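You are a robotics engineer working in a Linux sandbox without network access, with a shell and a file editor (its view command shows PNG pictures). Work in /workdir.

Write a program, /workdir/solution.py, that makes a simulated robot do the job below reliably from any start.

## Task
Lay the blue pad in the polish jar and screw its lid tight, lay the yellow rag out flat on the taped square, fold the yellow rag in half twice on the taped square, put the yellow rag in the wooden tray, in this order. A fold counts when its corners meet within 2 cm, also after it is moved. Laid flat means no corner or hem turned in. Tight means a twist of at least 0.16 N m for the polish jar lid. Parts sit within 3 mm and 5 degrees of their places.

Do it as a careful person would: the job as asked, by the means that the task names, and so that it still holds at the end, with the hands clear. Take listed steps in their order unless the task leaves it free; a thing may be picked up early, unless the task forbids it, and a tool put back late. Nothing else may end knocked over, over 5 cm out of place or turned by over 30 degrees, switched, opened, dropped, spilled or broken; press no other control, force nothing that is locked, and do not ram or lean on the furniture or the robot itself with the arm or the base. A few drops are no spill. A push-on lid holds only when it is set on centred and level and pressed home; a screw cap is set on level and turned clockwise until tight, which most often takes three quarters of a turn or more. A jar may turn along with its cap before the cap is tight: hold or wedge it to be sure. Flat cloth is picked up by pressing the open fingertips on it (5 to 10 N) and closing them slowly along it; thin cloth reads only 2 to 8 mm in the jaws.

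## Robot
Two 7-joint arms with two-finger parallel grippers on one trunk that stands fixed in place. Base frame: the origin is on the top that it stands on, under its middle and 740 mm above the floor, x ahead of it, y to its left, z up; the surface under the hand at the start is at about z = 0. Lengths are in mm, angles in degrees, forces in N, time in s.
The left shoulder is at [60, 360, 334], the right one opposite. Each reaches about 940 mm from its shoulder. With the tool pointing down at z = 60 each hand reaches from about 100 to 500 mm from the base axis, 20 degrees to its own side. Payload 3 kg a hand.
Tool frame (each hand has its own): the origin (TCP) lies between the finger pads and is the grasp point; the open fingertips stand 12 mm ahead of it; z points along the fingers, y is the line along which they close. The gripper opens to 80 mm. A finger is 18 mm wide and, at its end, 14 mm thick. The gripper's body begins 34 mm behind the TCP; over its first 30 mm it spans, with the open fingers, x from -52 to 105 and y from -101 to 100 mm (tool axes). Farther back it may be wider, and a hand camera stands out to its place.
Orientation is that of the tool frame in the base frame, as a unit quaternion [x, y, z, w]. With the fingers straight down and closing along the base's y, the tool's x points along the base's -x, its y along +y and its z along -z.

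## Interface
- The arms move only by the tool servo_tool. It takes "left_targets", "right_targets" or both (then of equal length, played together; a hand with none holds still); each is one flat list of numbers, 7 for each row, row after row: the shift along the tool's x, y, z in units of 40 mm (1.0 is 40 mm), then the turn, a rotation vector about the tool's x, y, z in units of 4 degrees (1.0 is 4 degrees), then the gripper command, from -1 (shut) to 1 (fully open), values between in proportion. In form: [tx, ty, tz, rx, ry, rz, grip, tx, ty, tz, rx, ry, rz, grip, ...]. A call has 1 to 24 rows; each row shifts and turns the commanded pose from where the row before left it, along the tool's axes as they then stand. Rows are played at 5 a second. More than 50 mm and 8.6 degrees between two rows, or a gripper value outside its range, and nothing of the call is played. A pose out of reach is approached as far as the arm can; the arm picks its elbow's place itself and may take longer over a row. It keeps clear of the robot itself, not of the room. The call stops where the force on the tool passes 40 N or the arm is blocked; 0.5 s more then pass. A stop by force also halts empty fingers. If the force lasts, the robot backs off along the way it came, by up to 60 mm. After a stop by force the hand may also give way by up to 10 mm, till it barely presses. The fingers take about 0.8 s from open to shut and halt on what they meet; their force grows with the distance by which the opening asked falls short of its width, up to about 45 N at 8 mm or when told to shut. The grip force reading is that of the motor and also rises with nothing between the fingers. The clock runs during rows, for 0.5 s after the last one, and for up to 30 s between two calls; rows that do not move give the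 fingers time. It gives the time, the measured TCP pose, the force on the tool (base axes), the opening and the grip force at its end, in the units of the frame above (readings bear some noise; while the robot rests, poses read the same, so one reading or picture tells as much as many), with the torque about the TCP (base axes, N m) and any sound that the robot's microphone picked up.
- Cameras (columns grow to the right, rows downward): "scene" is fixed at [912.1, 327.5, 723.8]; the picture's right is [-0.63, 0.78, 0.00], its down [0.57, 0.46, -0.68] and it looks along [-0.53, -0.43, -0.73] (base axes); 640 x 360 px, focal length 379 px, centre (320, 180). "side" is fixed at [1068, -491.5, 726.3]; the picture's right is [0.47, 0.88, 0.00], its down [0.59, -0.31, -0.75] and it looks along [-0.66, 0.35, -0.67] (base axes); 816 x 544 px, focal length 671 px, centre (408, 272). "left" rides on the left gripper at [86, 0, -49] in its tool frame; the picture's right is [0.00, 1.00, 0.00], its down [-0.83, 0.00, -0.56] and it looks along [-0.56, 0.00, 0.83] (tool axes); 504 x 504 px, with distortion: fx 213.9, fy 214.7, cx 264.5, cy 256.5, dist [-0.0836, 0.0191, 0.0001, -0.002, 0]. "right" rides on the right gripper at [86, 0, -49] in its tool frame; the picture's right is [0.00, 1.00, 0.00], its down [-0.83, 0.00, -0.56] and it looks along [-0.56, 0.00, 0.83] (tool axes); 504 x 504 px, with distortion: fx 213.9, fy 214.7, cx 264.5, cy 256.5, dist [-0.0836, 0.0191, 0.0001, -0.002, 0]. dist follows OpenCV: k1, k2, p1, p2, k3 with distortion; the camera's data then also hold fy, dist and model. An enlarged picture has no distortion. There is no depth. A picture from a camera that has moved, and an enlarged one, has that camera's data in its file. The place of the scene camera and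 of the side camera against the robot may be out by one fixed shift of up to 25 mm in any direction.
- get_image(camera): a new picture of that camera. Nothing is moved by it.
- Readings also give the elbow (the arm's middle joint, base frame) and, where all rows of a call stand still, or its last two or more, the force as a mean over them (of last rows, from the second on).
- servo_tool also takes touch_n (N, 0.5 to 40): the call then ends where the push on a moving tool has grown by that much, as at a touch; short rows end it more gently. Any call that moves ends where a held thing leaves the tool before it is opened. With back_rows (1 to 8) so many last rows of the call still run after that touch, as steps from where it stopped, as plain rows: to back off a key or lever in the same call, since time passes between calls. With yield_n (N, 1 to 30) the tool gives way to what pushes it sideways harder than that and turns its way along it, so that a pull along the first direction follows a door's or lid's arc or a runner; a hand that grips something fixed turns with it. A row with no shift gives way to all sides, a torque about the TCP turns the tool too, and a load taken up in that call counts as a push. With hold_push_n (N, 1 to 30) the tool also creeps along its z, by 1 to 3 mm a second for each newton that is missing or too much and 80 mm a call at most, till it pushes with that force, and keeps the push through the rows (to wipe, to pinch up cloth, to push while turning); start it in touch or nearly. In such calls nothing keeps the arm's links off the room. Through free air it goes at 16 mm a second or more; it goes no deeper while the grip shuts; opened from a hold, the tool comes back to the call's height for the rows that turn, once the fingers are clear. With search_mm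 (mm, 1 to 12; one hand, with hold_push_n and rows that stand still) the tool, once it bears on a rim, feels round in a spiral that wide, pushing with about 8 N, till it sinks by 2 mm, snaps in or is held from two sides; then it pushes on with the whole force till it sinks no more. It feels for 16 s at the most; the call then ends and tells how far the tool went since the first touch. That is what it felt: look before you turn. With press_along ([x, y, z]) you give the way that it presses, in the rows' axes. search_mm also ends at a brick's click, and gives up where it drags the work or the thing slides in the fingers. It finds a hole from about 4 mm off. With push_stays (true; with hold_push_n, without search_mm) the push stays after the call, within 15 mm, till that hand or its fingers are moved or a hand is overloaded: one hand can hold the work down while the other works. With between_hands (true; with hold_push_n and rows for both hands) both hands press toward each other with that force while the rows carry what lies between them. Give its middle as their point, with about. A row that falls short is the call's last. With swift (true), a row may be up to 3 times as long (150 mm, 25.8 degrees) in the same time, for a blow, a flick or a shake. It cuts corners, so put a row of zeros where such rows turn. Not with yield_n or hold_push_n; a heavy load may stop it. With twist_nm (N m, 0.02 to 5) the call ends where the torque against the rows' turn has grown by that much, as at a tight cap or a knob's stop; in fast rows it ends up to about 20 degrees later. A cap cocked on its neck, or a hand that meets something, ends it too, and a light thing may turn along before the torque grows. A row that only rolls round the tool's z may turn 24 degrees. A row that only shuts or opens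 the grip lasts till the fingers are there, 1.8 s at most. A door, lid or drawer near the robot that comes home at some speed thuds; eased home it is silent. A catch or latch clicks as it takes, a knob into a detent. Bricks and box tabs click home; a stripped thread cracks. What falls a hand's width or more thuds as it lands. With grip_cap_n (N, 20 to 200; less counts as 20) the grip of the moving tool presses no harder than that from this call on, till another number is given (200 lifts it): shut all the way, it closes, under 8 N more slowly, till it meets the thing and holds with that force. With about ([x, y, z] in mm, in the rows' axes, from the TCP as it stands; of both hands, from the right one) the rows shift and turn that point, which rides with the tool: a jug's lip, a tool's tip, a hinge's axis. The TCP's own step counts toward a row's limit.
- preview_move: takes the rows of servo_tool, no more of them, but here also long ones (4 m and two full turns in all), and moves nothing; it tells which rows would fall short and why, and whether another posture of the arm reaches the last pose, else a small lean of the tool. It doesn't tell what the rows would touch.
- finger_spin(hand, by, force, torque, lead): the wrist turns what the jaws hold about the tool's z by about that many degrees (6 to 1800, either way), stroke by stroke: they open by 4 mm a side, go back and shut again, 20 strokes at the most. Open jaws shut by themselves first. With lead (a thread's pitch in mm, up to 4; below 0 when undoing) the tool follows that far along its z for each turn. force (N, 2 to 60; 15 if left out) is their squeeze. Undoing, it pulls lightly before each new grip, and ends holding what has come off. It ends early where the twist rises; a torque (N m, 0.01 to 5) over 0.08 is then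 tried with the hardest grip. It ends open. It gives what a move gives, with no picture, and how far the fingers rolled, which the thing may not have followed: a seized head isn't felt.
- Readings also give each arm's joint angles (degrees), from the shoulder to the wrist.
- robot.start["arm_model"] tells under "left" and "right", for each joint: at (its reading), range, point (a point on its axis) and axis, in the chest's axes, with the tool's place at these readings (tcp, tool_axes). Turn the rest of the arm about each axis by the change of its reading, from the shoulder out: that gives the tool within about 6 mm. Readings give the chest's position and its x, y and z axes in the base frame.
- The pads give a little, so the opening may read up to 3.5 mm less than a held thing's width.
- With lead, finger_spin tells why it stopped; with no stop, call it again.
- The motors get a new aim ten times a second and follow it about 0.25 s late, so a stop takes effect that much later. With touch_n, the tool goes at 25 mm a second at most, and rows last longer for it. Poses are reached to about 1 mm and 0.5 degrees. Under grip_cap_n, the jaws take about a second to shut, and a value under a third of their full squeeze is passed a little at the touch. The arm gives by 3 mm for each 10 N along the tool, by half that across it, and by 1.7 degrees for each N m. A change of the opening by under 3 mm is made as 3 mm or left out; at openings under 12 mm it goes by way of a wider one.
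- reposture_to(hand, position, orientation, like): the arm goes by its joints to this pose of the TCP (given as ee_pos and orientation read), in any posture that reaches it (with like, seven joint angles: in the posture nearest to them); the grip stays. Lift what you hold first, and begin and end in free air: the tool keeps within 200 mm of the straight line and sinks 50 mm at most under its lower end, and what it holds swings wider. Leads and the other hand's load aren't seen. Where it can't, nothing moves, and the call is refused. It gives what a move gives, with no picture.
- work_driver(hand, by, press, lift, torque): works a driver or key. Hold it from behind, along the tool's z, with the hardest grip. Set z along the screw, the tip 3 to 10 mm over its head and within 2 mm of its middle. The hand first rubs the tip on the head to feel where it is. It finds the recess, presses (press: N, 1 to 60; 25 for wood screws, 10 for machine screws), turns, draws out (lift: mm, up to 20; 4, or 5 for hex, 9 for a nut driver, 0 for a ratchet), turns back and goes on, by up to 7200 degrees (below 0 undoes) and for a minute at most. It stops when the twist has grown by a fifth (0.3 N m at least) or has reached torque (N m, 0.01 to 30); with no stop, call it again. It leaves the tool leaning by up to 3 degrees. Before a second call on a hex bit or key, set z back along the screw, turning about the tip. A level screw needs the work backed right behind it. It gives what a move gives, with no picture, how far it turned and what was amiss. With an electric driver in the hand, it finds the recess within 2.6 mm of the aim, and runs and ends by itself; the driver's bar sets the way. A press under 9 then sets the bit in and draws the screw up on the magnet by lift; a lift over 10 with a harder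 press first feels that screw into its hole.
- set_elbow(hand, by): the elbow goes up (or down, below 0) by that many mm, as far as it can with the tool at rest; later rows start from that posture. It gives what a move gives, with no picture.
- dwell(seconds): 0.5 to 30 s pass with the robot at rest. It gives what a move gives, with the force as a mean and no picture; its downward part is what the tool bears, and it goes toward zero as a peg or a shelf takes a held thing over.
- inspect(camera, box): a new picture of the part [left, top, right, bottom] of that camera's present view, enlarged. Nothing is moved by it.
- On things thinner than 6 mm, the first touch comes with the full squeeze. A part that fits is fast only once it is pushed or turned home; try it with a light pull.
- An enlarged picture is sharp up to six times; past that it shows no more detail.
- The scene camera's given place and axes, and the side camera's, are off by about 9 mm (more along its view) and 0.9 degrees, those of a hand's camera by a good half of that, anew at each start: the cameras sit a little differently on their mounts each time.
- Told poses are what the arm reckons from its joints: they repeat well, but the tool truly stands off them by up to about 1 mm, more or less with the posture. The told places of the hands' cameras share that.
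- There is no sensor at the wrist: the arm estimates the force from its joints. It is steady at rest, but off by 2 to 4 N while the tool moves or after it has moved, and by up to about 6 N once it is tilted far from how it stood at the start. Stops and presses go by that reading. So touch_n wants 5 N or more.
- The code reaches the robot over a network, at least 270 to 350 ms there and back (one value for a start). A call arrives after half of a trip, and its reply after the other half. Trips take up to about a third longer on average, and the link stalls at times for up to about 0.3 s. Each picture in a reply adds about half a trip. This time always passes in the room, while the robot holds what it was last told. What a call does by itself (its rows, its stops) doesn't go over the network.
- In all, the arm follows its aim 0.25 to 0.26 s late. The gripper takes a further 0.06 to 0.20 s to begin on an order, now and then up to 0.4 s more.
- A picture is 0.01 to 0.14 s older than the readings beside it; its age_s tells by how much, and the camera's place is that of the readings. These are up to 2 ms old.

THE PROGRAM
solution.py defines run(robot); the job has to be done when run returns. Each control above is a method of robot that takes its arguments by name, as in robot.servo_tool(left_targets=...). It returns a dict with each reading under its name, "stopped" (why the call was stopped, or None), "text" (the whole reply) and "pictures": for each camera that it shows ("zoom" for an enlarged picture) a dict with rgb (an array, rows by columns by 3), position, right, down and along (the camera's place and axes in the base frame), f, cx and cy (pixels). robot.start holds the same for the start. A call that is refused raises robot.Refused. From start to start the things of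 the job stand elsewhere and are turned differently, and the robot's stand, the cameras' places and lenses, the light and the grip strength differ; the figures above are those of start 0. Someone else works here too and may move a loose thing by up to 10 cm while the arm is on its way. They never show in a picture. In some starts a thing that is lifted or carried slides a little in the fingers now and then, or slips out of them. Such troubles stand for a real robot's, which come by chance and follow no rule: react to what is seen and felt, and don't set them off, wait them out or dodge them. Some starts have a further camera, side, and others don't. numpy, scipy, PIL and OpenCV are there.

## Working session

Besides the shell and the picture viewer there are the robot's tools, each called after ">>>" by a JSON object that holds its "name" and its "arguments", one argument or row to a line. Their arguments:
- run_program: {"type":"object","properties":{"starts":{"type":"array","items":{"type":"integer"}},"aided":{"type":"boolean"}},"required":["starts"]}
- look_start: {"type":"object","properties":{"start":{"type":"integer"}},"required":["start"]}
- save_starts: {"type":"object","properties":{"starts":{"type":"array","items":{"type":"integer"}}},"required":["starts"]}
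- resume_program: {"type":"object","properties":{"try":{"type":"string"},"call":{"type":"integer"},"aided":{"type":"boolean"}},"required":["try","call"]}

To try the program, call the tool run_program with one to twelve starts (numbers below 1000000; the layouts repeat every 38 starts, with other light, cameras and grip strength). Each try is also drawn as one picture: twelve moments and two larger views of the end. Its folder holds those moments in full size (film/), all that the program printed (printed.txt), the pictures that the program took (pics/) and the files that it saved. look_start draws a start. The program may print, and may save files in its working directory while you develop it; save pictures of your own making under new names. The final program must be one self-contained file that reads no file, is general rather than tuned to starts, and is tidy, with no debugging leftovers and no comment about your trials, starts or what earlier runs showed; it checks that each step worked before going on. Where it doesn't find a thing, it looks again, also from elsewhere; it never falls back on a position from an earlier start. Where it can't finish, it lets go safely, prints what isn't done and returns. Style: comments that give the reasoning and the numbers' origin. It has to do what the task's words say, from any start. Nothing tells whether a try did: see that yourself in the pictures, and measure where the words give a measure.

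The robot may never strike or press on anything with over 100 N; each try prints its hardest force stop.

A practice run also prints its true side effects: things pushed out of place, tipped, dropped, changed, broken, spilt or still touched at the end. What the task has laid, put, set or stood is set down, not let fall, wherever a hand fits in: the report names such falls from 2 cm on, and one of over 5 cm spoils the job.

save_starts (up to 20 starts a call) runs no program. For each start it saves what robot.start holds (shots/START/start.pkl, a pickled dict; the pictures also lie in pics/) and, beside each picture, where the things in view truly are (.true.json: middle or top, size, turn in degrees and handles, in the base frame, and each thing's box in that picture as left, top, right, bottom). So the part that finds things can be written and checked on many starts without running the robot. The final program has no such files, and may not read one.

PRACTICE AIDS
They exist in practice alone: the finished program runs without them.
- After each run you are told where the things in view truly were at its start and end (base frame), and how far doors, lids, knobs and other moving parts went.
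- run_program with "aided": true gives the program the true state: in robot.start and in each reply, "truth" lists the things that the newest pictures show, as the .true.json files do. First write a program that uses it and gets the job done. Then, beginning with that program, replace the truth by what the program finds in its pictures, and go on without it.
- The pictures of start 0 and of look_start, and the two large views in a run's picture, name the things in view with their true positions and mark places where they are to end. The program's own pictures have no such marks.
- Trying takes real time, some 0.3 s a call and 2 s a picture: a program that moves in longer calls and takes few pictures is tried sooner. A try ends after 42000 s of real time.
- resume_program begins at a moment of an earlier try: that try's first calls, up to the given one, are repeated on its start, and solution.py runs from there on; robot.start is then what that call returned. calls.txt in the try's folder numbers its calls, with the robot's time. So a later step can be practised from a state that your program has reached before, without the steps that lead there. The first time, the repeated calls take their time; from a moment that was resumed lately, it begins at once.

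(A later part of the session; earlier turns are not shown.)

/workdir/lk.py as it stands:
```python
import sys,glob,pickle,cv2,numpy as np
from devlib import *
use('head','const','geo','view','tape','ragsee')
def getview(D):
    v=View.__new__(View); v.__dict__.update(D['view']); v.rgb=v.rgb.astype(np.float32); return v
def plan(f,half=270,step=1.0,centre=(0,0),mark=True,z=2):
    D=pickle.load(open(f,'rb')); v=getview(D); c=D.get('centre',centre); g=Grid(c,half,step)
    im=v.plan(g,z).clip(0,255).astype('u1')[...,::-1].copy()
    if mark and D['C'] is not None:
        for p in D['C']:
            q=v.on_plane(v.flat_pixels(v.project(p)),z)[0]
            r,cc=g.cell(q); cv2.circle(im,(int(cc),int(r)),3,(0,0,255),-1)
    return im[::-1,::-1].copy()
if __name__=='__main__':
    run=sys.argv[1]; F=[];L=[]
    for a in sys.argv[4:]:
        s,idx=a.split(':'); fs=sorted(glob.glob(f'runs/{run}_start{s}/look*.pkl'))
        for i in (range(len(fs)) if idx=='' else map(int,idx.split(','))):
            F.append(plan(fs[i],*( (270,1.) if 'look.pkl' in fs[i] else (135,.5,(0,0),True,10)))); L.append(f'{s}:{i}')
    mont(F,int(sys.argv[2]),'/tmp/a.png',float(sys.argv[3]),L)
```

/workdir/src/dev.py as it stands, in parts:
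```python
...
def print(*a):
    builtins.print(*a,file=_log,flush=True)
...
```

>>> {"name": "run_program", "arguments": {
  "starts": [324,325,326,327,328,329,330,331,332,333,334,335]
}}

```text
start 324: the program ran to its end; ended at 431 s after 183 calls; force stops 1, the hardest at 40 N; side effects: none; picture: runs/058_start324/film.png
truly, at the start (base frame, mm): polish jar middle [425.0, 186.0, 38.0], turned 171.0 degrees; blue polish pad middle [504.0, 174.0, 20.0], turned 171.0 degrees; polish jar lid middle [625.0, 175.0, 16.0], turned -86.0 degrees; yellow rag middle [472.0, -135.0, 19.0], its own corners [[579.0, -167.0, 1.0], [546.0, -86.0, 1.0], [496.0, -42.0, 24.0], [334.0, -226.0, 2.0]], 29% lying open; taped square top [480.0, -140.0, 0.0], turned 90.0 degrees; wooden tray top [559.0, -497.0, 6.0], turned 87.0 degrees; polish board middle [504.0, 174.0, 6.0], turned 171.0 degrees; wooden tray middle [559.0, -497.0, 20.0], turned 87.0 degrees
truly, at the end (base frame, mm): polish jar middle [432.0, 189.0, 38.0], turned 119.0 degrees; blue polish pad middle [432.0, 189.0, 53.0], turned 2.0 degrees; polish jar lid middle [432.0, 189.0, 60.0], turned -175.0 degrees; yellow rag middle [557.0, -513.0, 10.0], its own corners [[479.0, -426.0, 7.0], [491.0, -420.0, 9.0], [482.0, -415.0, 12.0], [483.0, -416.0, 14.0]], 26% lying open; taped square top [480.0, -140.0, 0.0], turned 90.0 degrees; wooden tray top [558.0, -501.0, 6.0], turned 87.0 degrees; polish board middle [505.0, 174.0, 6.0], turned 171.0 degrees; wooden tray middle [558.0, -501.0, 20.0], turned 87.0 degrees

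start 325: the program ran to its end; ended at 472 s after 199 calls; force stops 0; side effects: none; picture: runs/058_start325/film.png
truly, at the start (base frame, mm): polish jar middle [443.0, 187.0, 38.0], turned 170.0 degrees; blue polish pad middle [522.0, 172.0, 20.0], turned 170.0 degrees; polish jar lid middle [641.0, 181.0, 15.0], turned -36.0 degrees; yellow rag middle [472.0, -135.0, 19.0], its own corners [[579.0, -167.0, 1.0], [546.0, -86.0, 1.0], [496.0, -42.0, 24.0], [334.0, -226.0, 2.0]], 29% lying open; taped square top [480.0, -140.0, 0.0], turned 90.0 degrees; wooden tray top [536.0, -491.0, 6.0], turned 87.0 degrees; wooden tray middle [536.0, -491.0, 20.0], turned 87.0 degrees; polish board middle [522.0, 172.0, 6.0], turned 170.0 degrees
truly, at the end (base frame, mm): polish jar middle [445.0, 188.0, 38.0], turned 131.0 degrees; blue polish pad middle [447.0, 189.0, 53.0], turned 16.0 degrees; polish jar lid middle [445.0, 188.0, 60.0], turned -130.0 degrees; yellow rag middle [529.0, -507.0, 10.0], its own corners [[450.0, -414.0, 13.0], [452.0, -414.0, 14.0], [450.0, -424.0, 9.0], [452.0, -415.0, 8.0]], 27% lying open; taped square top [480.0, -140.0, 0.0], turned 90.0 degrees; wooden tray top [536.0, -494.0, 6.0], turned 87.0 degrees; polish board middle [523.0, 172.0, 6.0], turned 170.0 degrees; wooden tray middle [536.0, -494.0, 20.0], turned 87.0 degrees

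start 326: the program ran to its end; ended at 378 s after 173 calls; force stops 0; side effects: none; picture: runs/058_start326/film.png
truly, at the start (base frame, mm): polish jar middle [458.0, 165.0, 38.0], turned 178.0 degrees; blue polish pad middle [538.0, 161.0, 20.0], turned 178.0 degrees; polish jar lid middle [608.0, 135.0, 19.0], turned 91.0 degrees; yellow rag middle [472.0, -135.0, 19.0], its own corners [[579.0, -167.0, 1.0], [546.0, -86.0, 1.0], [496.0, -42.0, 24.0], [334.0, -226.0, 2.0]], 29% lying open; taped square top [480.0, -140.0, 0.0], turned 90.0 degrees; wooden tray top [516.0, -505.0, 6.0], turned 77.0 degrees; wooden tray middle [516.0, -505.0, 20.0], turned 77.0 degrees; polish board middle [538.0, 161.0, 6.0], turned 178.0 degrees
truly, at the end (base frame, mm): polish jar middle [461.0, 165.0, 38.0], turned 134.0 degrees; blue polish pad middle [460.0, 165.0, 53.0], turned 4.0 degrees; polish jar lid middle [461.0, 165.0, 60.0], turned 2.0 degrees; yellow rag middle [508.0, -517.0, 10.0], its own corners [[446.0, -417.0, 7.0], [456.0, -416.0, 8.0], [455.0, -408.0, 8.0], [454.0, -410.0, 10.0]], 27% lying open; taped square top [480.0, -140.0, 0.0], turned 90.0 degrees; wooden tray top [515.0, -508.0, 6.0], turned 77.0 degrees; wooden tray middle [515.0, -508.0, 20.0], turned 77.0 degrees; polish board middle [539.0, 161.0, 6.0], turned 177.0 degrees

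start 327: the program ran to its end; ended at 402 s after 191 calls; force stops 0; side effects: none; picture: runs/058_start327/film.png
truly, at the start (base frame, mm): polish jar middle [458.0, 177.0, 38.0], turned 175.0 degrees; blue polish pad middle [538.0, 170.0, 20.0], turned 175.0 degrees; polish jar lid middle [641.0, 178.0, 19.0], turned -153.0 degrees; yellow rag middle [472.0, -135.0, 19.0], its own corners [[579.0, -167.0, 1.0], [546.0, -86.0, 1.0], [496.0, -42.0, 24.0], [334.0, -226.0, 2.0]], 29% lying open; taped square top [480.0, -140.0, 0.0], turned 90.0 degrees; wooden tray top [545.0, -497.0, 6.0], turned 93.0 degrees; polish board middle [538.0, 170.0, 6.0], turned 175.0 degrees; wooden tray middle [545.0, -497.0, 20.0], turned 93.0 degrees
truly, at the end (base frame, mm): polish jar middle [462.0, 178.0, 38.0], turned 127.0 degrees; blue polish pad middle [463.0, 178.0, 53.0], turned 30.0 degrees; polish jar lid middle [462.0, 178.0, 60.0], turned 82.0 degrees; yellow rag middle [541.0, -512.0, 10.0], its own corners [[453.0, -434.0, 7.0], [463.0, -427.0, 9.0], [459.0, -424.0, 11.0], [458.0, -424.0, 13.0]], 26% lying open; taped square top [480.0, -140.0, 0.0], turned 90.0 degrees; wooden tray top [545.0, -501.0, 6.0], turned 93.0 degrees; wooden tray middle [545.0, -501.0, 20.0], turned 93.0 degrees; polish board middle [539.0, 170.0, 6.0], turned 175.0 degrees

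start 328: the program ran to its end; ended at 360 s after 164 calls; force stops 0; side effects: none; picture: runs/058_start328/film.png
truly, at the start (base frame, mm): polish jar middle [444.0, 184.0, 38.0], turned 170.0 degrees; blue polish pad middle [523.0, 170.0, 20.0], turned 170.0 degrees; polish jar lid middle [629.0, 195.0, 15.0], turned 2.0 degrees; yellow rag middle [472.0, -135.0, 19.0], its own corners [[579.0, -167.0, 1.0], [546.0, -86.0, 1.0], [496.0, -42.0, 24.0], [334.0, -226.0, 2.0]], 29% lying open; taped square top [480.0, -140.0, 0.0], turned 90.0 degrees; wooden tray top [526.0, -500.0, 6.0], turned 94.0 degrees; polish board middle [523.0, 170.0, 6.0], turned 170.0 degrees; wooden tray middle [526.0, -500.0, 20.0], turned 94.0 degrees
truly, at the end (base frame, mm): polish jar middle [445.0, 186.0, 38.0], turned 137.0 degrees; blue polish pad middle [442.0, 185.0, 53.0], turned 23.0 degrees; polish jar lid middle [445.0, 186.0, 59.0], turned -121.0 degrees; yellow rag middle [519.0, -514.0, 10.0], its own corners [[428.0, -438.0, 7.0], [438.0, -435.0, 9.0], [430.0, -431.0, 13.0], [431.0, -431.0, 14.0]], 26% lying open; taped square top [480.0, -140.0, 0.0], turned 90.0 degrees; wooden tray top [526.0, -503.0, 6.0], turned 94.0 degrees; polish board middle [523.0, 170.0, 6.0], turned 170.0 degrees; wooden tray middle [526.0, -503.0, 20.0], turned 94.0 degrees

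start 329: the program ran to its end; ended at 396 s after 172 calls; force stops 0; side effects: none; picture: runs/058_start329/film.png
truly, at the start (base frame, mm): polish jar middle [471.0, 166.0, 38.0], turned 176.0 degrees; blue polish pad middle [550.0, 160.0, 20.0], turned 176.0 degrees; polish jar lid middle [648.0, 122.0, 17.0], turned -93.0 degrees; yellow rag middle [472.0, -135.0, 19.0], its own corners [[579.0, -167.0, 1.0], [546.0, -86.0, 1.0], [496.0, -42.0, 24.0], [334.0, -226.0, 2.0]], 29% lying open; taped square top [480.0, -140.0, 0.0], turned 90.0 degrees; wooden tray top [554.0, -508.0, 6.0], turned 81.0 degrees; wooden tray middle [554.0, -508.0, 20.0], turned 81.0 degrees; polish board middle [550.0, 160.0, 6.0], turned 176.0 degrees
truly, at the end (base frame, mm): polish jar middle [472.0, 167.0, 38.0], turned 138.0 degrees; blue polish pad middle [473.0, 167.0, 53.0], turned 14.0 degrees; polish jar lid middle [472.0, 167.0, 60.0], turned -109.0 degrees; yellow rag middle [545.0, -518.0, 10.0], its own corners [[471.0, -427.0, 7.0], [484.0, -421.0, 9.0], [477.0, -417.0, 13.0], [479.0, -417.0, 14.0]], 26% lying open; taped square top [480.0, -140.0, 0.0], turned 90.0 degrees; wooden tray top [554.0, -510.0, 6.0], turned 81.0 degrees; wooden tray middle [554.0, -510.0, 20.0], turned 81.0 degrees; polish board middle [551.0, 160.0, 6.0], turned 176.0 degrees

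start 330: the program ran to its end; ended at 366 s after 162 calls; force stops 0; side effects: none; picture: runs/058_start330/film.png
truly, at the start (base frame, mm): polish jar middle [460.0, 150.0, 38.0], turned -180.0 degrees; blue polish pad middle [606.0, 103.0, 17.0], turned -132.0 degrees; polish jar lid middle [646.0, 195.0, 15.0], turned 137.0 degrees; yellow rag middle [472.0, -135.0, 19.0], its own corners [[579.0, -167.0, 1.0], [546.0, -86.0, 1.0], [496.0, -42.0, 24.0], [334.0, -226.0, 2.0]], 29% lying open; taped square top [480.0, -140.0, 0.0], turned 90.0 degrees; wooden tray top [504.0, -506.0, 6.0], turned 93.0 degrees; wooden tray middle [504.0, -506.0, 20.0], turned 93.0 degrees; polish board middle [540.0, 150.0, 6.0], turned -180.0 degrees
truly, at the end (base frame, mm): polish jar middle [462.0, 148.0, 38.0], turned 136.0 degrees; blue polish pad middle [463.0, 149.0, 53.0], turned -14.0 degrees; polish jar lid middle [462.0, 148.0, 60.0], turned 12.0 degrees; yellow rag middle [501.0, -516.0, 10.0], its own corners [[414.0, -438.0, 7.0], [423.0, -432.0, 9.0], [418.0, -427.0, 10.0], [417.0, -429.0, 14.0]], 27% lying open; taped square top [480.0, -140.0, 0.0], turned 90.0 degrees; wooden tray top [504.0, -508.0, 6.0], turned 93.0 degrees; wooden tray middle [504.0, -508.0, 20.0], turned 93.0 degrees; polish board middle [541.0, 150.0, 6.0], turned 180.0 degrees

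start 331: the program ran to its end; ended at 541 s after 233 calls; force stops 1, the hardest at 40 N; side effects: none; picture: runs/058_start331/film.png
truly, at the start (base frame, mm): polish jar middle [482.0, 161.0, 38.0], turned 176.0 degrees; blue polish pad middle [562.0, 156.0, 20.0], turned 176.0 degrees; polish jar lid middle [663.0, 136.0, 19.0], turned 6.0 degrees; yellow rag middle [472.0, -135.0, 19.0], its own corners [[579.0, -167.0, 1.0], [546.0, -86.0, 1.0], [496.0, -42.0, 24.0], [334.0, -226.0, 2.0]], 29% lying open; taped square top [480.0, -140.0, 0.0], turned 90.0 degrees; wooden tray top [511.0, -491.0, 6.0], turned 85.0 degrees; polish board middle [562.0, 156.0, 6.0], turned 176.0 degrees; wooden tray middle [511.0, -491.0, 20.0], turned 85.0 degrees
truly, at the end (base frame, mm): polish jar middle [484.0, 161.0, 38.0], turned 136.0 degrees; blue polish pad middle [483.0, 161.0, 53.0], turned 35.0 degrees; polish jar lid middle [484.0, 161.0, 60.0], turned -119.0 degrees; yellow rag middle [506.0, -504.0, 10.0], its own corners [[432.0, -417.0, 7.0], [442.0, -408.0, 7.0], [432.0, -404.0, 11.0], [433.0, -408.0, 13.0]], 26% lying open; taped square top [480.0, -140.0, 0.0], turned 90.0 degrees; wooden tray top [511.0, -492.0, 6.0], turned 85.0 degrees; wooden tray middle [511.0, -492.0, 20.0], turned 85.0 degrees; polish board middle [563.0, 156.0, 6.0], turned 176.0 degrees

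start 332: the program ran to its end; ended at 379 s after 173 calls; force stops 0; side effects: none; picture: runs/058_start332/film.png
truly, at the start (base frame, mm): polish jar middle [453.0, 180.0, 38.0], turned 166.0 degrees; blue polish pad middle [531.0, 161.0, 20.0], turned 166.0 degrees; polish jar lid middle [629.0, 163.0, 19.0], turned 28.0 degrees; yellow rag middle [472.0, -135.0, 19.0], its own corners [[579.0, -167.0, 1.0], [546.0, -86.0, 1.0], [496.0, -42.0, 24.0], [334.0, -226.0, 2.0]], 29% lying open; taped square top [480.0, -140.0, 0.0], turned 90.0 degrees; wooden tray top [518.0, -503.0, 6.0], turned 93.0 degrees; polish board middle [531.0, 161.0, 6.0], turned 166.0 degrees; wooden tray middle [518.0, -503.0, 20.0], turned 93.0 degrees
truly, at the end (base frame, mm): polish jar middle [453.0, 176.0, 38.0], turned -69.0 degrees; blue polish pad middle [452.0, 177.0, 53.0], turned 141.0 degrees; polish jar lid middle [453.0, 176.0, 60.0], turned 71.0 degrees; yellow rag middle [513.0, -518.0, 10.0], its own corners [[426.0, -437.0, 7.0], [437.0, -435.0, 9.0], [428.0, -430.0, 13.0], [428.0, -430.0, 15.0]], 26% lying open; taped square top [480.0, -140.0, 0.0], turned 90.0 degrees; wooden tray top [519.0, -506.0, 6.0], turned 93.0 degrees; wooden tray middle [519.0, -506.0, 20.0], turned 93.0 degrees; polish board middle [531.0, 161.0, 6.0], turned 166.0 degrees

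start 333: the program ran to its end; ended at 561 s after 246 calls; force stops 0; side effects: none; picture: runs/058_start333/film.png
truly, at the start (base frame, mm): polish jar middle [435.0, 179.0, 38.0], turned 170.0 degrees; blue polish pad middle [514.0, 164.0, 20.0], turned 170.0 degrees; polish jar lid middle [619.0, 161.0, 19.0], turned 27.0 degrees; yellow rag middle [472.0, -135.0, 19.0], its own corners [[579.0, -167.0, 1.0], [546.0, -86.0, 1.0], [496.0, -42.0, 24.0], [334.0, -226.0, 2.0]], 29% lying open; taped square top [480.0, -140.0, 0.0], turned 90.0 degrees; wooden tray top [528.0, -496.0, 6.0], turned 86.0 degrees; polish board middle [514.0, 164.0, 6.0], turned 170.0 degrees; wooden tray middle [528.0, -496.0, 20.0], turned 86.0 degrees
truly, at the end (base frame, mm): polish jar middle [434.0, 178.0, 38.0], turned 126.0 degrees; blue polish pad middle [434.0, 178.0, 53.0], turned 3.0 degrees; polish jar lid middle [434.0, 178.0, 60.0], turned -77.0 degrees; yellow rag middle [523.0, -504.0, 10.0], its own corners [[447.0, -415.0, 7.0], [456.0, -412.0, 8.0], [448.0, -407.0, 10.0], [452.0, -409.0, 12.0]], 26% lying open; taped square top [480.0, -140.0, 0.0], turned 90.0 degrees; wooden tray top [528.0, -497.0, 6.0], turned 86.0 degrees; wooden tray middle [528.0, -497.0, 20.0], turned 86.0 degrees; polish board middle [515.0, 164.0, 6.0], turned 169.0 degrees

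start 334: the program ran to its end; ended at 621 s after 265 calls; force stops 1, the hardest at 40 N; side effects: none; picture: runs/058_start334/film.png
truly, at the start (base frame, mm): polish jar middle [448.0, 160.0, 38.0], turned 175.0 degrees; blue polish pad middle [528.0, 153.0, 20.0], turned 175.0 degrees; polish jar lid middle [609.0, 125.0, 19.0], turned -164.0 degrees; yellow rag middle [472.0, -135.0, 19.0], its own corners [[579.0, -167.0, 1.0], [546.0, -86.0, 1.0], [496.0, -42.0, 24.0], [334.0, -226.0, 2.0]], 29% lying open; taped square top [480.0, -140.0, 0.0], turned 90.0 degrees; wooden tray top [521.0, -495.0, 6.0], turned 87.0 degrees; wooden tray middle [521.0, -495.0, 20.0], turned 87.0 degrees; polish board middle [528.0, 153.0, 6.0], turned 175.0 degrees
truly, at the end (base frame, mm): polish jar middle [449.0, 162.0, 38.0], turned 133.0 degrees; blue polish pad middle [451.0, 163.0, 53.0], turned 13.0 degrees; polish jar lid middle [449.0, 162.0, 60.0], turned 71.0 degrees; yellow rag middle [515.0, -512.0, 10.0], its own corners [[439.0, -416.0, 15.0], [441.0, -418.0, 23.0], [438.0, -427.0, 11.0], [446.0, -419.0, 11.0]], 26% lying open; taped square top [480.0, -140.0, 0.0], turned 90.0 degrees; wooden tray top [520.0, -499.0, 6.0], turned 87.0 degrees; wooden tray middle [520.0, -499.0, 20.0], turned 87.0 degrees; polish board middle [529.0, 153.0, 6.0], turned 175.0 degrees

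start 335: the program ran to its end; ended at 388 s after 174 calls; force stops 0; side effects: none; picture: runs/058_start335/film.png
truly, at the start (base frame, mm): polish jar middle [462.0, 161.0, 38.0], turned 178.0 degrees; blue polish pad middle [542.0, 159.0, 20.0], turned 178.0 degrees; polish jar lid middle [655.0, 151.0, 19.0], turned -165.0 degrees; yellow rag middle [472.0, -135.0, 19.0], its own corners [[579.0, -167.0, 1.0], [546.0, -86.0, 1.0], [496.0, -42.0, 24.0], [334.0, -226.0, 2.0]], 29% lying open; taped square top [480.0, -140.0, 0.0], turned 90.0 degrees; wooden tray top [496.0, -509.0, 6.0], turned 97.0 degrees; polish board middle [542.0, 159.0, 6.0], turned 178.0 degrees; wooden tray middle [496.0, -509.0, 20.0], turned 97.0 degrees
truly, at the end (base frame, mm): polish jar middle [464.0, 162.0, 38.0], turned 132.0 degrees; blue polish pad middle [464.0, 162.0, 53.0], turned 12.0 degrees; polish jar lid middle [464.0, 162.0, 60.0], turned 116.0 degrees; yellow rag middle [495.0, -524.0, 10.0], its own corners [[399.0, -456.0, 7.0], [408.0, -451.0, 9.0], [402.0, -444.0, 10.0], [404.0, -446.0, 12.0]], 26% lying open; taped square top [480.0, -140.0, 0.0], turned 90.0 degrees; wooden tray top [496.0, -512.0, 6.0], turned 97.0 degrees; wooden tray middle [496.0, -512.0, 20.0], turned 97.0 degrees; polish board middle [542.0, 159.0, 6.0], turned 178.0 degrees
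```

```bash
cd /workdir; cmp solution.py old/final58.py && echo same; python - <<'E'
import numpy as np
C={324:[[479,-426,7],[491,-420,9],[482,-415,12],[483,-416,14]],
325:[[450,-414,13],[452,-414,14],[450,-424,9],[452,-415,8]],
326:[[446,-417,7],[456,-416,8],[455,-408,8],[454,-410,10]],
327:[[453,-434,7],[463,-427,9],[459,-424,11],[458,-424,13]],
328:[[428,-438,7],[438,-435,9],[430,-431,13],[431,-431,14]],
329:[[471,-427,7],[484,-421,9],[477,-417,13],[479,-417,14]],
330:[[414,-438,7],[423,-432,9],[418,-427,10],[417,-429,14]],
331:[[432,-417,7],[442,-408,7],[432,-404,11],[433,-408,13]],
332:[[426,-437,7],[437,-435,9],[428,-430,13],[428,-430,15]],
333:[[447,-415,7],[456,-412,8],[448,-407,10],[452,-409,12]],
334:[[439,-416,15],[441,-418,23],[438,-427,11],[446,-419,11]],
335:[[399,-456,7],[408,-451,9],[402,-444,10],[404,-446,12]]}
for k,c in C.items():
    c=np.array(c,float); print(k,round(np.linalg.norm(c[:,None]-c,axis=-1).max(),1),repr(open(f'runs/058_start{k}/printed.txt').read()[:200]))
E
cat t_final.py; python t_final.py 058
```

```text
same
324 13.6 ''
325 11.4 ''
326 12.8 ''
327 12.7 ''
328 10.6 ''
329 14.6 ''
330 12.1 ''
331 13.6 ''
332 11.9 ''
333 9.6 ''
334 15.3 ''
335 12.7 ''
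import glob,sys,json
from lk import *
run=sys.argv[1]; F=[];L=[]
for d in sorted(glob.glob(f'runs/{run}_start*')):
    s=int(d.split('start')[1]); n=s%38; fr=Frame((430 if n in(11,12,33) else 480,-190 if n in (9,32,37) else -140),0)
    seq=[]; fs=sorted(glob.glob(d+'/pics/*_right.png'))
    wh=np.median([table_colour(View(load(f))) for f in fs[:4]],axis=0).astype('f4')
    for f in fs[4:]:
        v=View(load(f),None,fr); v.rgb/=wh
        if v.axes[2,2]>-.95: continue
        tray=v.pos[1]<-200; g=Grid((0,-350) if tray else (0,0),260); o=Outline(v,g,10 if tray else 2)
        seq.append((tray,o,v,g,f))
    sq=[x for x in seq if not x[0]]
    pick=sq[-3:]+[seq[-1]]
    print(s,' '.join('%d'%(x[1].area/1e3) for x in sq),'|',*['%s s%d e%d'%(np.round(x[1].sides).astype(int).tolist(),x[1].strays(),np.abs(x[1].corners).max()) for x in pick[:3]],'| jar pics',''.join(f.split('_')[-1][0] for f in sorted(glob.glob(d+'/pics/*.png'))[10:] if f<fs[4]))
    for x in pick:
        F.append(x[2].plan(x[3],2).clip(0,255).astype('u1')[::-1,::-1,::-1].copy()); L.append(str(s))
mont(F,8,'/tmp/a.png',.42,L)
324 35 124 127 129 66 34 | [380, 342, 379, 335] s4 e214 [383, 175, 381, 171] s3 e193 [199, 173, 198, 175] s3 e115 | jar pics lzzzzzzzzzzlzzzzzzzzzzzzzzzzzz
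325 34 118 124 124 124 64 33 | [374, 333, 372, 331] s6 e204 [374, 170, 374, 168] s4 e191 [196, 169, 193, 169] s3 e110 | jar pics lzzzzzzzzzzlzzzzzzzzzzzzzzzzzz
326 34 124 126 64 34 | [377, 337, 375, 332] s5 e193 [379, 171, 376, 170] s3 e196 [198, 171, 194, 173] s4 e120 | jar pics lzzzzzzzzzzlzzzzzzzzzzzzzzzzzz
327 34 123 64 33 | [374, 330, 369, 332] s6 e213 [376, 170, 373, 169] s3 e202 [196, 168, 195, 174] s3 e120 | jar pics lzzzzzzzzzzzzzlzzzzzzlzzzzzzzzzzzzzzzzzz
328 34 124 64 34 | [374, 328, 373, 336] s5 e218 [378, 171, 374, 170] s4 e200 [197, 171, 193, 174] s4 e117 | jar pics lzzzzzzzzzzlzzzzzzzzzzzzzzzzzz
329 35 127 128 66 34 | [379, 342, 377, 336] s6 e203 [381, 174, 379, 171] s3 e192 [199, 172, 195, 177] s4 e111 | jar pics lzzzzzzzzzzlzzzzzzzzzzzzzzzzzz
330 34 124 64 33 | [371, 336, 373, 331] s6 e198 [375, 171, 373, 169] s3 e193 [195, 170, 193, 173] s4 e113 | jar pics lzzzzzzzzzzlzzzzzzzzzzzzzzzzzz
331 35 124 125 126 129 129 66 35 | [388, 339, 373, 341] s8 e208 [383, 172, 384, 173] s6 e196 [199, 175, 200, 177] s4 e116 | jar pics lzzzzzzzzzzzzzlzzzzzzlzzzzzzzzzzzzzzzzzz
332 31 111 113 57 30 | [355, 318, 356, 317] s4 e183 [355, 163, 356, 159] s4 e180 [187, 162, 184, 167] s2 e108 | jar pics lzzzzzzzzzzlzzzzzzzzzzzzzzzzzz
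333 34 120 124 125 124 125 125 64 33 | [377, 336, 373, 333] s6 e213 [375, 170, 374, 169] s4 e190 [195, 174, 194, 170] s3 e110 | jar pics lzzzzzzzzlzzzzzzzzzzlzzzzzzzzzzzzzzzzzz
334 33 113 121 121 121 121 120 121 62 32 | [367, 326, 366, 330] s4 e190 [367, 168, 370, 167] s5 e187 [191, 170, 190, 170] s3 e107 | jar pics lzzzzzzzzlzzzzzzzzzzlzzzzzzzzzzzzzzzzzz
335 34 120 126 64 33 | [378, 338, 373, 334] s5 e195 [378, 172, 375, 169] s3 e200 [197, 171, 193, 173] s3 e121 | jar pics lzzzzzzzzzzlzzzzzzzzzzzzzzzzzz
```

View /tmp/a.png

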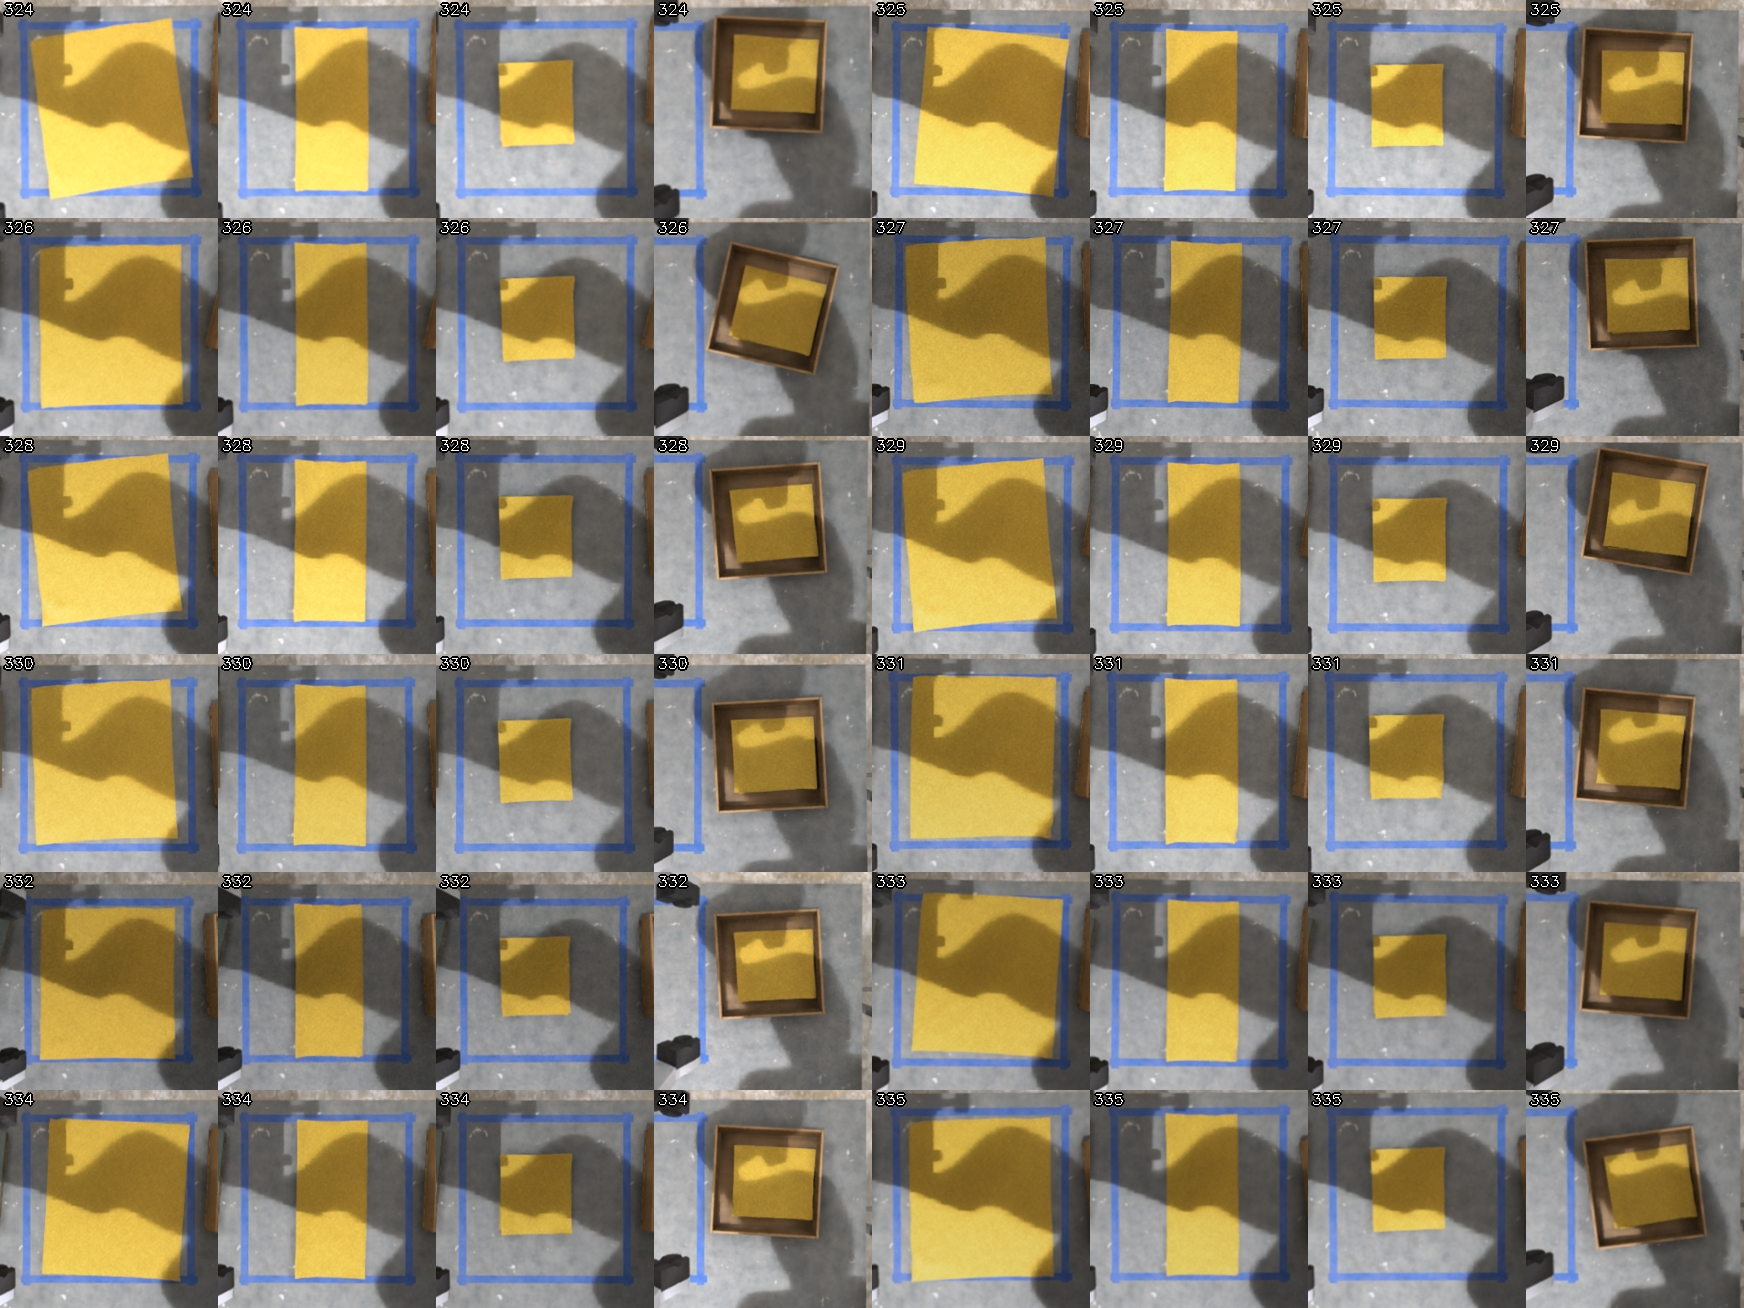

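```bash
cd /workdir; cat src/polish.py; ls runs/058_start332; head -c 1500 runs/058_start332/calls.txt
```

```text
class Polish:
    """The pad, the jar and its lid: the left hand's work, in the frame of the taped square."""

    # Camera places and yaws for a look from above; the first shows the bench's left part.
    LOOKOUTS = (((20, 320), 0), ((-70, 380), -50), ((20, 140), 20), ((60, 330), -150))
    # How far under a thing's top the fingertips go, the opening asked for, and the least opening
    # that shows a hold. The pad is soft: 10 mm of squeeze holds it with about 6 N.
    GRIPS = {JAR: (27, 0, 47), LID: (11, 0, 47), PAD: (8, 24, 24.6)}
    # The least support of a fit. The jar's edges give about 0.6, the others' 0.5, the bare bench 0.25.
    FOUND = {JAR: 0.44, LID: 0.32, PAD: 0.32}
    LEVEL = 8  # a fit's tilt is good to 5 degrees; a thing on the board's edge leans by 13 or more
    START_YAW = 55  # a clockwise stroke begins at this end of the wrist's range

    def __init__(self, rig, eyes):
        self.rig, self.eyes = rig, eyes
        self.places = {JAR: [], PAD: [], LID: []}
        self.board = Box(self.LOOKOUTS[0][0], 0, 0)

    def do(self):
        """Looks at the jar and does what it needs next, so that whatever failed is done again."""
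        for _ in range(10):
            jar = self.find(JAR)
            # A jar on the board's edge would tip under the lid, one by the tape be hit later.
            if jar.tilt > self.LEVEL or jar.top[1] < 255:
                if self.take(jar):
                    self.set_down(JAR)
            elif not self.has_pad(jar):
                self.lay_pad(jar)
            elif self.close(jar):
                return
        raise Unfinished("the pad or the lid would not stay in place")

    def overlook(self, xy, yaw):
        axes, grid = down(yaw, 18), Grid(xy, 270, 1.5)
        self.rig.travel(left=(at(xy, 350) - axes @ self.eyes.lenses["left"].pos, axes))
        view = self.eyes.view("left")
        keep(self, "over", [view])  #dev
        for kind in self.places:
            # Half of the board's height serves for a thing on it as for one beside it.
            self.places[kind] = [place for place in spots(view, kind, grid, BOARD_TOP / 2 + kind.height)
                                 if self.rig.reaches("left", place[:2])]
        for jar in self.places[JAR][:1]:  # the jar in its own shadow would pass for the lid
            self.places[LID] = [place for place in self.places[LID] if length((place - jar)[:2]) > 45]
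        self.board = find_board(view, grid) or self.board

    def examine(self, kind, top):
        """Fits a thing to pictures from all round it, in which the camera's errors cancel."""
        rig = self.rig
        yaws = sorted(self.START_YAW - 90 * np.arange(4), reverse=rig.yaw("left") > -80)
        rig.travel(left=(at(top, max(top[2] + 72, 105)), down(rig.yaw("left"))))
        views = []
        for yaw in yaws:
            rig.roll("left", rig.yaw("left") - yaw)
            views.append(self.eyes.close_view("left", top - UP * kind.height / 2, 55))
        thing = Thing(kind, views, top)
        keep(self, kind.name, views, thing, top)  #dev
        if kind is PAD and min(share(view, padness, thing.top, (0, 10)) for view in views) < 0.5:
            print("   not blue", [round(share(view, padness, thing.top, (0, 10)), 2) for view in views])  #dev
            return None  # the jar's mouth has much the same edges
        return thing if thing.fit > self.FOUND[kind] and thing.tilt < 40 else None

    def find(self, kind):
        """Tries where the thing was last seen, then looks over the bench from several places."""
        for lookout in (None, *self.LOOKOUTS):
            if lookout:
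                self.overlook(*lookout)
            for place in self.places[kind][:2 if lookout else 1]:
                thing = self.examine(kind, place)
                if thing:
                    self.places[kind] = [thing.top]
                    return thing
        raise Unfinished("the %s can't be found" % kind.name)

    def still_there(self, thing):
        """A last look, since someone may have moved it; a shift of 3 mm halves the support."""
        view = self.eyes.close_view("left", thing.top - UP * thing.kind.height / 2, 55)
        support = Edges(view).support(thing.kind, thing.pose[None])[0]
        print("   last look %s %.2f of %.2f" % (thing.kind.name, support, thing.fit))  #dev
        return support > 0.7 * thing.weakest

    @staticmethod
    def has_pad(jar):
        """Blue fills the mouth from every side, and none shows over the rim."""
        mouth = jar.top - 2 * UP
        return all(share(view, padness, mouth, (0, 12)) > 0.7 and share(view, padness, mouth, (22, 28)) < 0.1
                   for view in jar.views)

    def holds(self, kind):
        """The pad may give until the opening is as asked; empty jaws then read no force, full ones 5 N or more."""
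        width, force = self.rig.width("left"), self.rig.now["left_finger_force"]
        return width < 2 * kind.radius + 4 and (width > self.GRIPS[kind][2] or kind is PAD and force > 3)

    def grip_axes(self, thing, tcp, opening):
        """Axes for a grip along the thing's axis, at the yaw that best keeps the fingers and the
        gripper's body off what lies around."""
        lean = turn(np.cross(UP, thing.axis), thing.tilt)
        ground = Grid(tcp, 130, 4).points().reshape(-1, 3)
        ground[self.board.inset(ground) > -2, 2] = BOARD_TOP
        around = np.concatenate([ground] + [Grid(places[0], kind.radius, 3).points(places[0][2]).reshape(-1, 3)
                                            for kind, places in self.places.items()
                                            if places and kind is not thing.kind])

        def cost(yaw):
            x, y, z = ((around - tcp) @ lean @ down(yaw)).T
            fingers = (np.abs(x) < 13) & (np.abs(np.abs(y) - opening / 2 - 8) < 13) & (z < TIPS + 1)
            body = (x > -55) & (x < 108) & (np.abs(y) < 103) & (z < -31)
            # On a leaning thing the camera goes to the high side and the jaws lie level.
            askew = thing.tilt * abs(wrap(yaw - bearing(thing.axis)))
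            return 50 * fingers.sum() + 10 * body.sum() + askew / 10 + abs(yaw - self.rig.yaw("left")) / 5

        return lean @ down(min(np.arange(-250, 51, 5), key=cost))

    def take(self, thing):
        """Picks a thing up and holds it level. False, with empty jaws, if that fails."""
        rig = self.rig
        self.places[thing.kind] = []  # if it is missed or lost, it is looked for anew
        depth, squeeze, _ = self.GRIPS[thing.kind]
        opening = 2 * thing.kind.radius + 18
        tcp = thing.top + thing.axis * (TIPS - depth)
        axes, above = self.grip_axes(thing, tcp, opening), tcp + 50 * thing.axis
        if not (rig.follow([dict(left=(at(above, rig.aim["left"][0][2]), axes, opening)), dict(left=(above,))])
                and self.still_there(thing)):
            return False
        if (rig.move(left=(tcp + (depth + 8) * thing.axis,), step=20)
                and rig.follow([dict(left=(tcp,), step=5)], touch_n=10)):
            rig.move(left=(None, None, squeeze))
        state(self, "gripped", False)  #dev
        gripped = self.holds(thing.kind)
        if not gripped:
            rig.move(left=(None, None, opening))
        rig.follow([dict(left=(tcp + 15 * thing.axis,), step=8), dict(left=(at(tcp, 105), down(rig.yaw("left"))))])
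        return gripped and self.holds(thing.kind)

    def set_down(self, kind):
        """Stands what the hand holds on the nearest free part of the board."""
        rig = self.rig
        places = Grid(self.board.middle, 120, 4).points().reshape(-1, 3)
        room = np.minimum(self.board.inset(places) - 30, places[:, 1] - 280)
        for other, seen_at in self.places.items():
            if seen_at and other is not kind:
                room = np.minimum(room, np.linalg.norm((places - seen_at[0])[:, :2], axis=1) - 70)
        way = np.linalg.norm((places - rig.pos("left"))[:, :2], axis=1)
        place = places[np.argmin(way - 20 * np.minimum(room, 0))]
        rig.move(left=(at(place, rig.aim["left"][0][2]),))
        rig.lower("left", kind.height - self.GRIPS[kind][0] + TIPS - 4)
        rig.release("left", 2 * kind.radius + 18)
        rig.move(left=(at(place, 120),), step=25)
        self.places[kind] = [at(place, BOARD_TOP + kind.height)]

    def carry(self, kind, jar):
        """Brings a thing over the jar. Returns the jar as it stands then, or None."""
        rig = self.rig
        if not self.take(self.find(kind)):
            return None
        above = jar.top + 72 * UP
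        rig.follow([dict(left=(at(rig.pos("left"), above[2]),)), dict(left=(above,))])
        rig.roll("left", rig.yaw("left") - self.START_YAW)
        if not self.still_there(jar):
            jar = self.find(JAR)
            rig.move(left=(jar.top + 72 * UP,))
            rig.roll("left", rig.yaw("left") - self.START_YAW)
        state(self, "carried", False)  #dev
        if not self.holds(kind):
            return None
        return jar if jar.tilt <= self.LEVEL else self.set_down(kind)

    def lay_pad(self, jar):
        """The fingers don't fit into the mouth, so they stop 2 mm over the rim, with the pad's
        lower part in it and a few mm left to sink."""
        rig = self.rig
        jar = self.carry(PAD, jar)
        if not jar:
            return
        rig.move(left=(jar.top + 26 * UP,), step=25)
        for _ in range(4):
            rig.follow([dict(left=(jar.top + (TIPS + 2) * UP,), step=4)], touch_n=10)
            rig.follow([dict(left=(None, None, self.GRIPS[PAD][1])), dict(left=(None, None, 42), rest=2),
                        dict(left=(jar.top + 34 * UP,), step=10)])
            # The soft pad can cling to a finger. It is then lowered and let go once more.
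            blue = share(self.eyes.view("left"), padness, rig.pos("left") - 8 * UP, (0, 8))
            print("  cling %.2f" % blue)  #dev
            if blue < 0.3:
                break
            rig.move(left=(None, None, 2 * PAD.radius - 1))
        rig.move(left=(jar.top + 72 * UP,), step=20)
        self.places[PAD] = [jar.top]

    def close(self, jar):
        """Sets the lid on and screws it down. Its top stands 13 mm over the jar's where it rests
        on the rim, 8 mm on the start of the thread and 3 mm when it is home; pictures tell that to 2 mm."""
        rig = self.rig
        jar = self.carry(LID, jar)
        if not jar:
            return False
        rig.follow([dict(left=(jar.top + 24 * UP,), step=25), dict(left=(jar.top + 17 * UP,), step=4),
                    dict(left=(jar.top + 10.5 * UP,), step=1.5, rest=3)])
        state(self, "set on %.1f" % (rig.pos("left")[2] - jar.top[2]))  #dev
        if rig.pos("left")[2] > jar.top[2] + 12:
            rig.play({"left": [(*rig.aim["left"], 0)] * 3}, hold_push_n=10, search_mm=4)
            rig.sync(["left"])
            state(self, "searched")  #dev
        if rig.pos("left")[2] > jar.top[2] + 12:  # still on the rim, so it is gripped anew
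            rig.move(left=(at(rig.pos("left"), 105),), step=15)
            self.set_down(LID)
            return False
        place = rig.pos("left")
        for attempt in range(3):
            lid = self.lid_on(jar, self.screw(place, jar.top[2], regrip=attempt > 0))
            if lid and lid.top[2] < jar.top[2] + 6.3 and lid.tilt < self.LEVEL:
                place, is_tight = self.tighten(lid.top)
                lid = self.lid_on(jar, place)
                if lid and is_tight:
                    return True
            if not lid:
                return False
            if lid.top[2] > jar.top[2] + 10:
                break
            place = lid.top
        if self.take(lid):
            self.set_down(LID)
        return False

    def lid_on(self, jar, place):
        """The lid, if it still covers the jar, which may have slid along with the hand to this place."""
        self.places[JAR], self.places[LID] = [at(place, jar.top[2])], [at(place, jar.top[2] + 5)]
        lid = self.examine(LID, self.places[LID][0])
        if lid: print("  LID height %.1f tilt %.1f" % (lid.top[2] - jar.top[2], lid.tilt))  #dev
        return lid if lid and all(share(view, padness, lid.top, (0, 20)) < 0.1 for view in lid.views) else None

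    def screw(self, place, jar_top, regrip):
        """The thread takes 450 degrees, which two strokes of the wrist cover. No second hand fits
        beside this one to hold the jar, so it is wedged between lid and board."""
        rig = self.rig
        for push in (20, 12):
            if regrip:
                rig.roll("left", rig.yaw("left") - self.START_YAW)
                rig.follow([dict(left=(at(place, max(place[2], jar_top + 4.5)), down(self.START_YAW), 66),
                                 step=15, rest=1), dict(left=(None, None, 0))])
            if not self.holds(LID):
                break
            rig.roll("left", 305, 13, hold_push_n=push, twist_nm=0.45)
            state(self, "stroke")  #dev
            rig.release("left", 66)
            place, regrip = rig.pos("left"), True
        rig.follow([dict(left=(None, None, 66)), dict(left=(at(place, jar_top + 75),), step=20)])
        return place

    def tighten(self, top):
        """Wedged with 30 N, the jar turns along only at about 0.27 N m. Jaws would slide down the
        lid under that push, so this last stroke is made with the fingertips standing on it. A lid
        that turned all the way would sink by 2.9 mm. Returns where the hand ends, and whether the
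        lid stopped short of half that, which it does when it takes the jar along."""
        rig = self.rig
        rig.roll("left", rig.yaw("left") - self.START_YAW)
        rig.follow([dict(left=(top + (TIPS + 15) * UP, down(self.START_YAW), 24), step=20),
                    dict(left=(top + (TIPS + 3) * UP,), step=4)])
        rig.play({"left": [(*rig.aim["left"], 24)] * 4}, hold_push_n=30)
        rig.sync(["left"])
        state(self, "pressed")  #dev
        before = rig.pos("left")[2]
        rig.roll("left", 240, 10, hold_push_n=30)
        state(self, "tightened", True)  #dev
        rig.sync(["left"])
        place = rig.pos("left")
        rig.follow([dict(left=(place + 15 * UP,), step=8), dict(left=(top + 72 * UP, None, 66), step=20)])
        return place, before - place[2] < 1.4
calls.txt
film
film.png
pics
printed.txt
solution.py
1 1.7 s servo_tool
2 2.1 s get_image
3 2.6 s get_image
4 5.8 s servo_tool
5 6.1 s get_image
6 6.6 s get_image
7 9.7 s servo_tool
8 10.0 s get_image
9 10.5 s get_image
10 14.4 s servo_tool
11 19.7 s servo_tool
12 20.0 s get_image
13 22.2 s servo_tool
14 23.7 s servo_tool
15 24.0 s inspect
16 26.0 s servo_tool
17 26.3 s inspect
18 28.3 s servo_tool
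19 28.7 s inspect
20 30.6 s servo_tool
21 30.9 s inspect
22 36.3 s servo_tool
23 36.6 s inspect
24 38.6 s servo_tool
25 38.9 s inspect
26 41.0 s servo_tool
27 41.3 s inspect
28 43.3 s servo_tool
29 43.7 s inspect
30 51.1 s servo_tool
31 53.7 s servo_tool
32 54.0 s inspect
33 55.5 s servo_tool
34 57.2 s servo_tool
35 58.6 s servo_tool
36 60.2 s servo_tool
37 61.7 s servo_tool
38 64.8 s servo_tool
39 65.2 s inspect
40 66.7 s servo_tool
41 68.1 s servo_tool
42 70.5 s servo_tool
43 71.0 s get_image
44 72.3 s servo_tool
45 73.3 s servo_tool
46 73.7 s inspect
47 75.7 s servo_tool
48 76.0 s inspect
49 78.0 s servo_tool
50 78.3 s inspect
51 80.3 s servo_tool
52 80.6 s inspect
53 85.7 s servo_tool
54 86.1 s inspect
55 88.0 s servo_tool
56 88.4 s inspect
57 90.4 s servo_tool
58 90.7 s inspect
59 92.7 s servo_tool
60 93.1 s inspect
61 96.8 s servo_tool
62 97.2 s inspect
63 98.7 s servo_tool
64 100.3 s servo_tool
65 102.2 s servo_tool
66 103.9 s servo_tool
67 105.8 s servo_tool
68 106.8 s servo_tool
69 107.2 s inspect
70 110.6 s servo_tool
71 116.3 s servo_tool
72 118.5 s servo_tool
73 122.1 s servo_tool
74 124.5 s servo_tool
75 129.7 s servo_to
```

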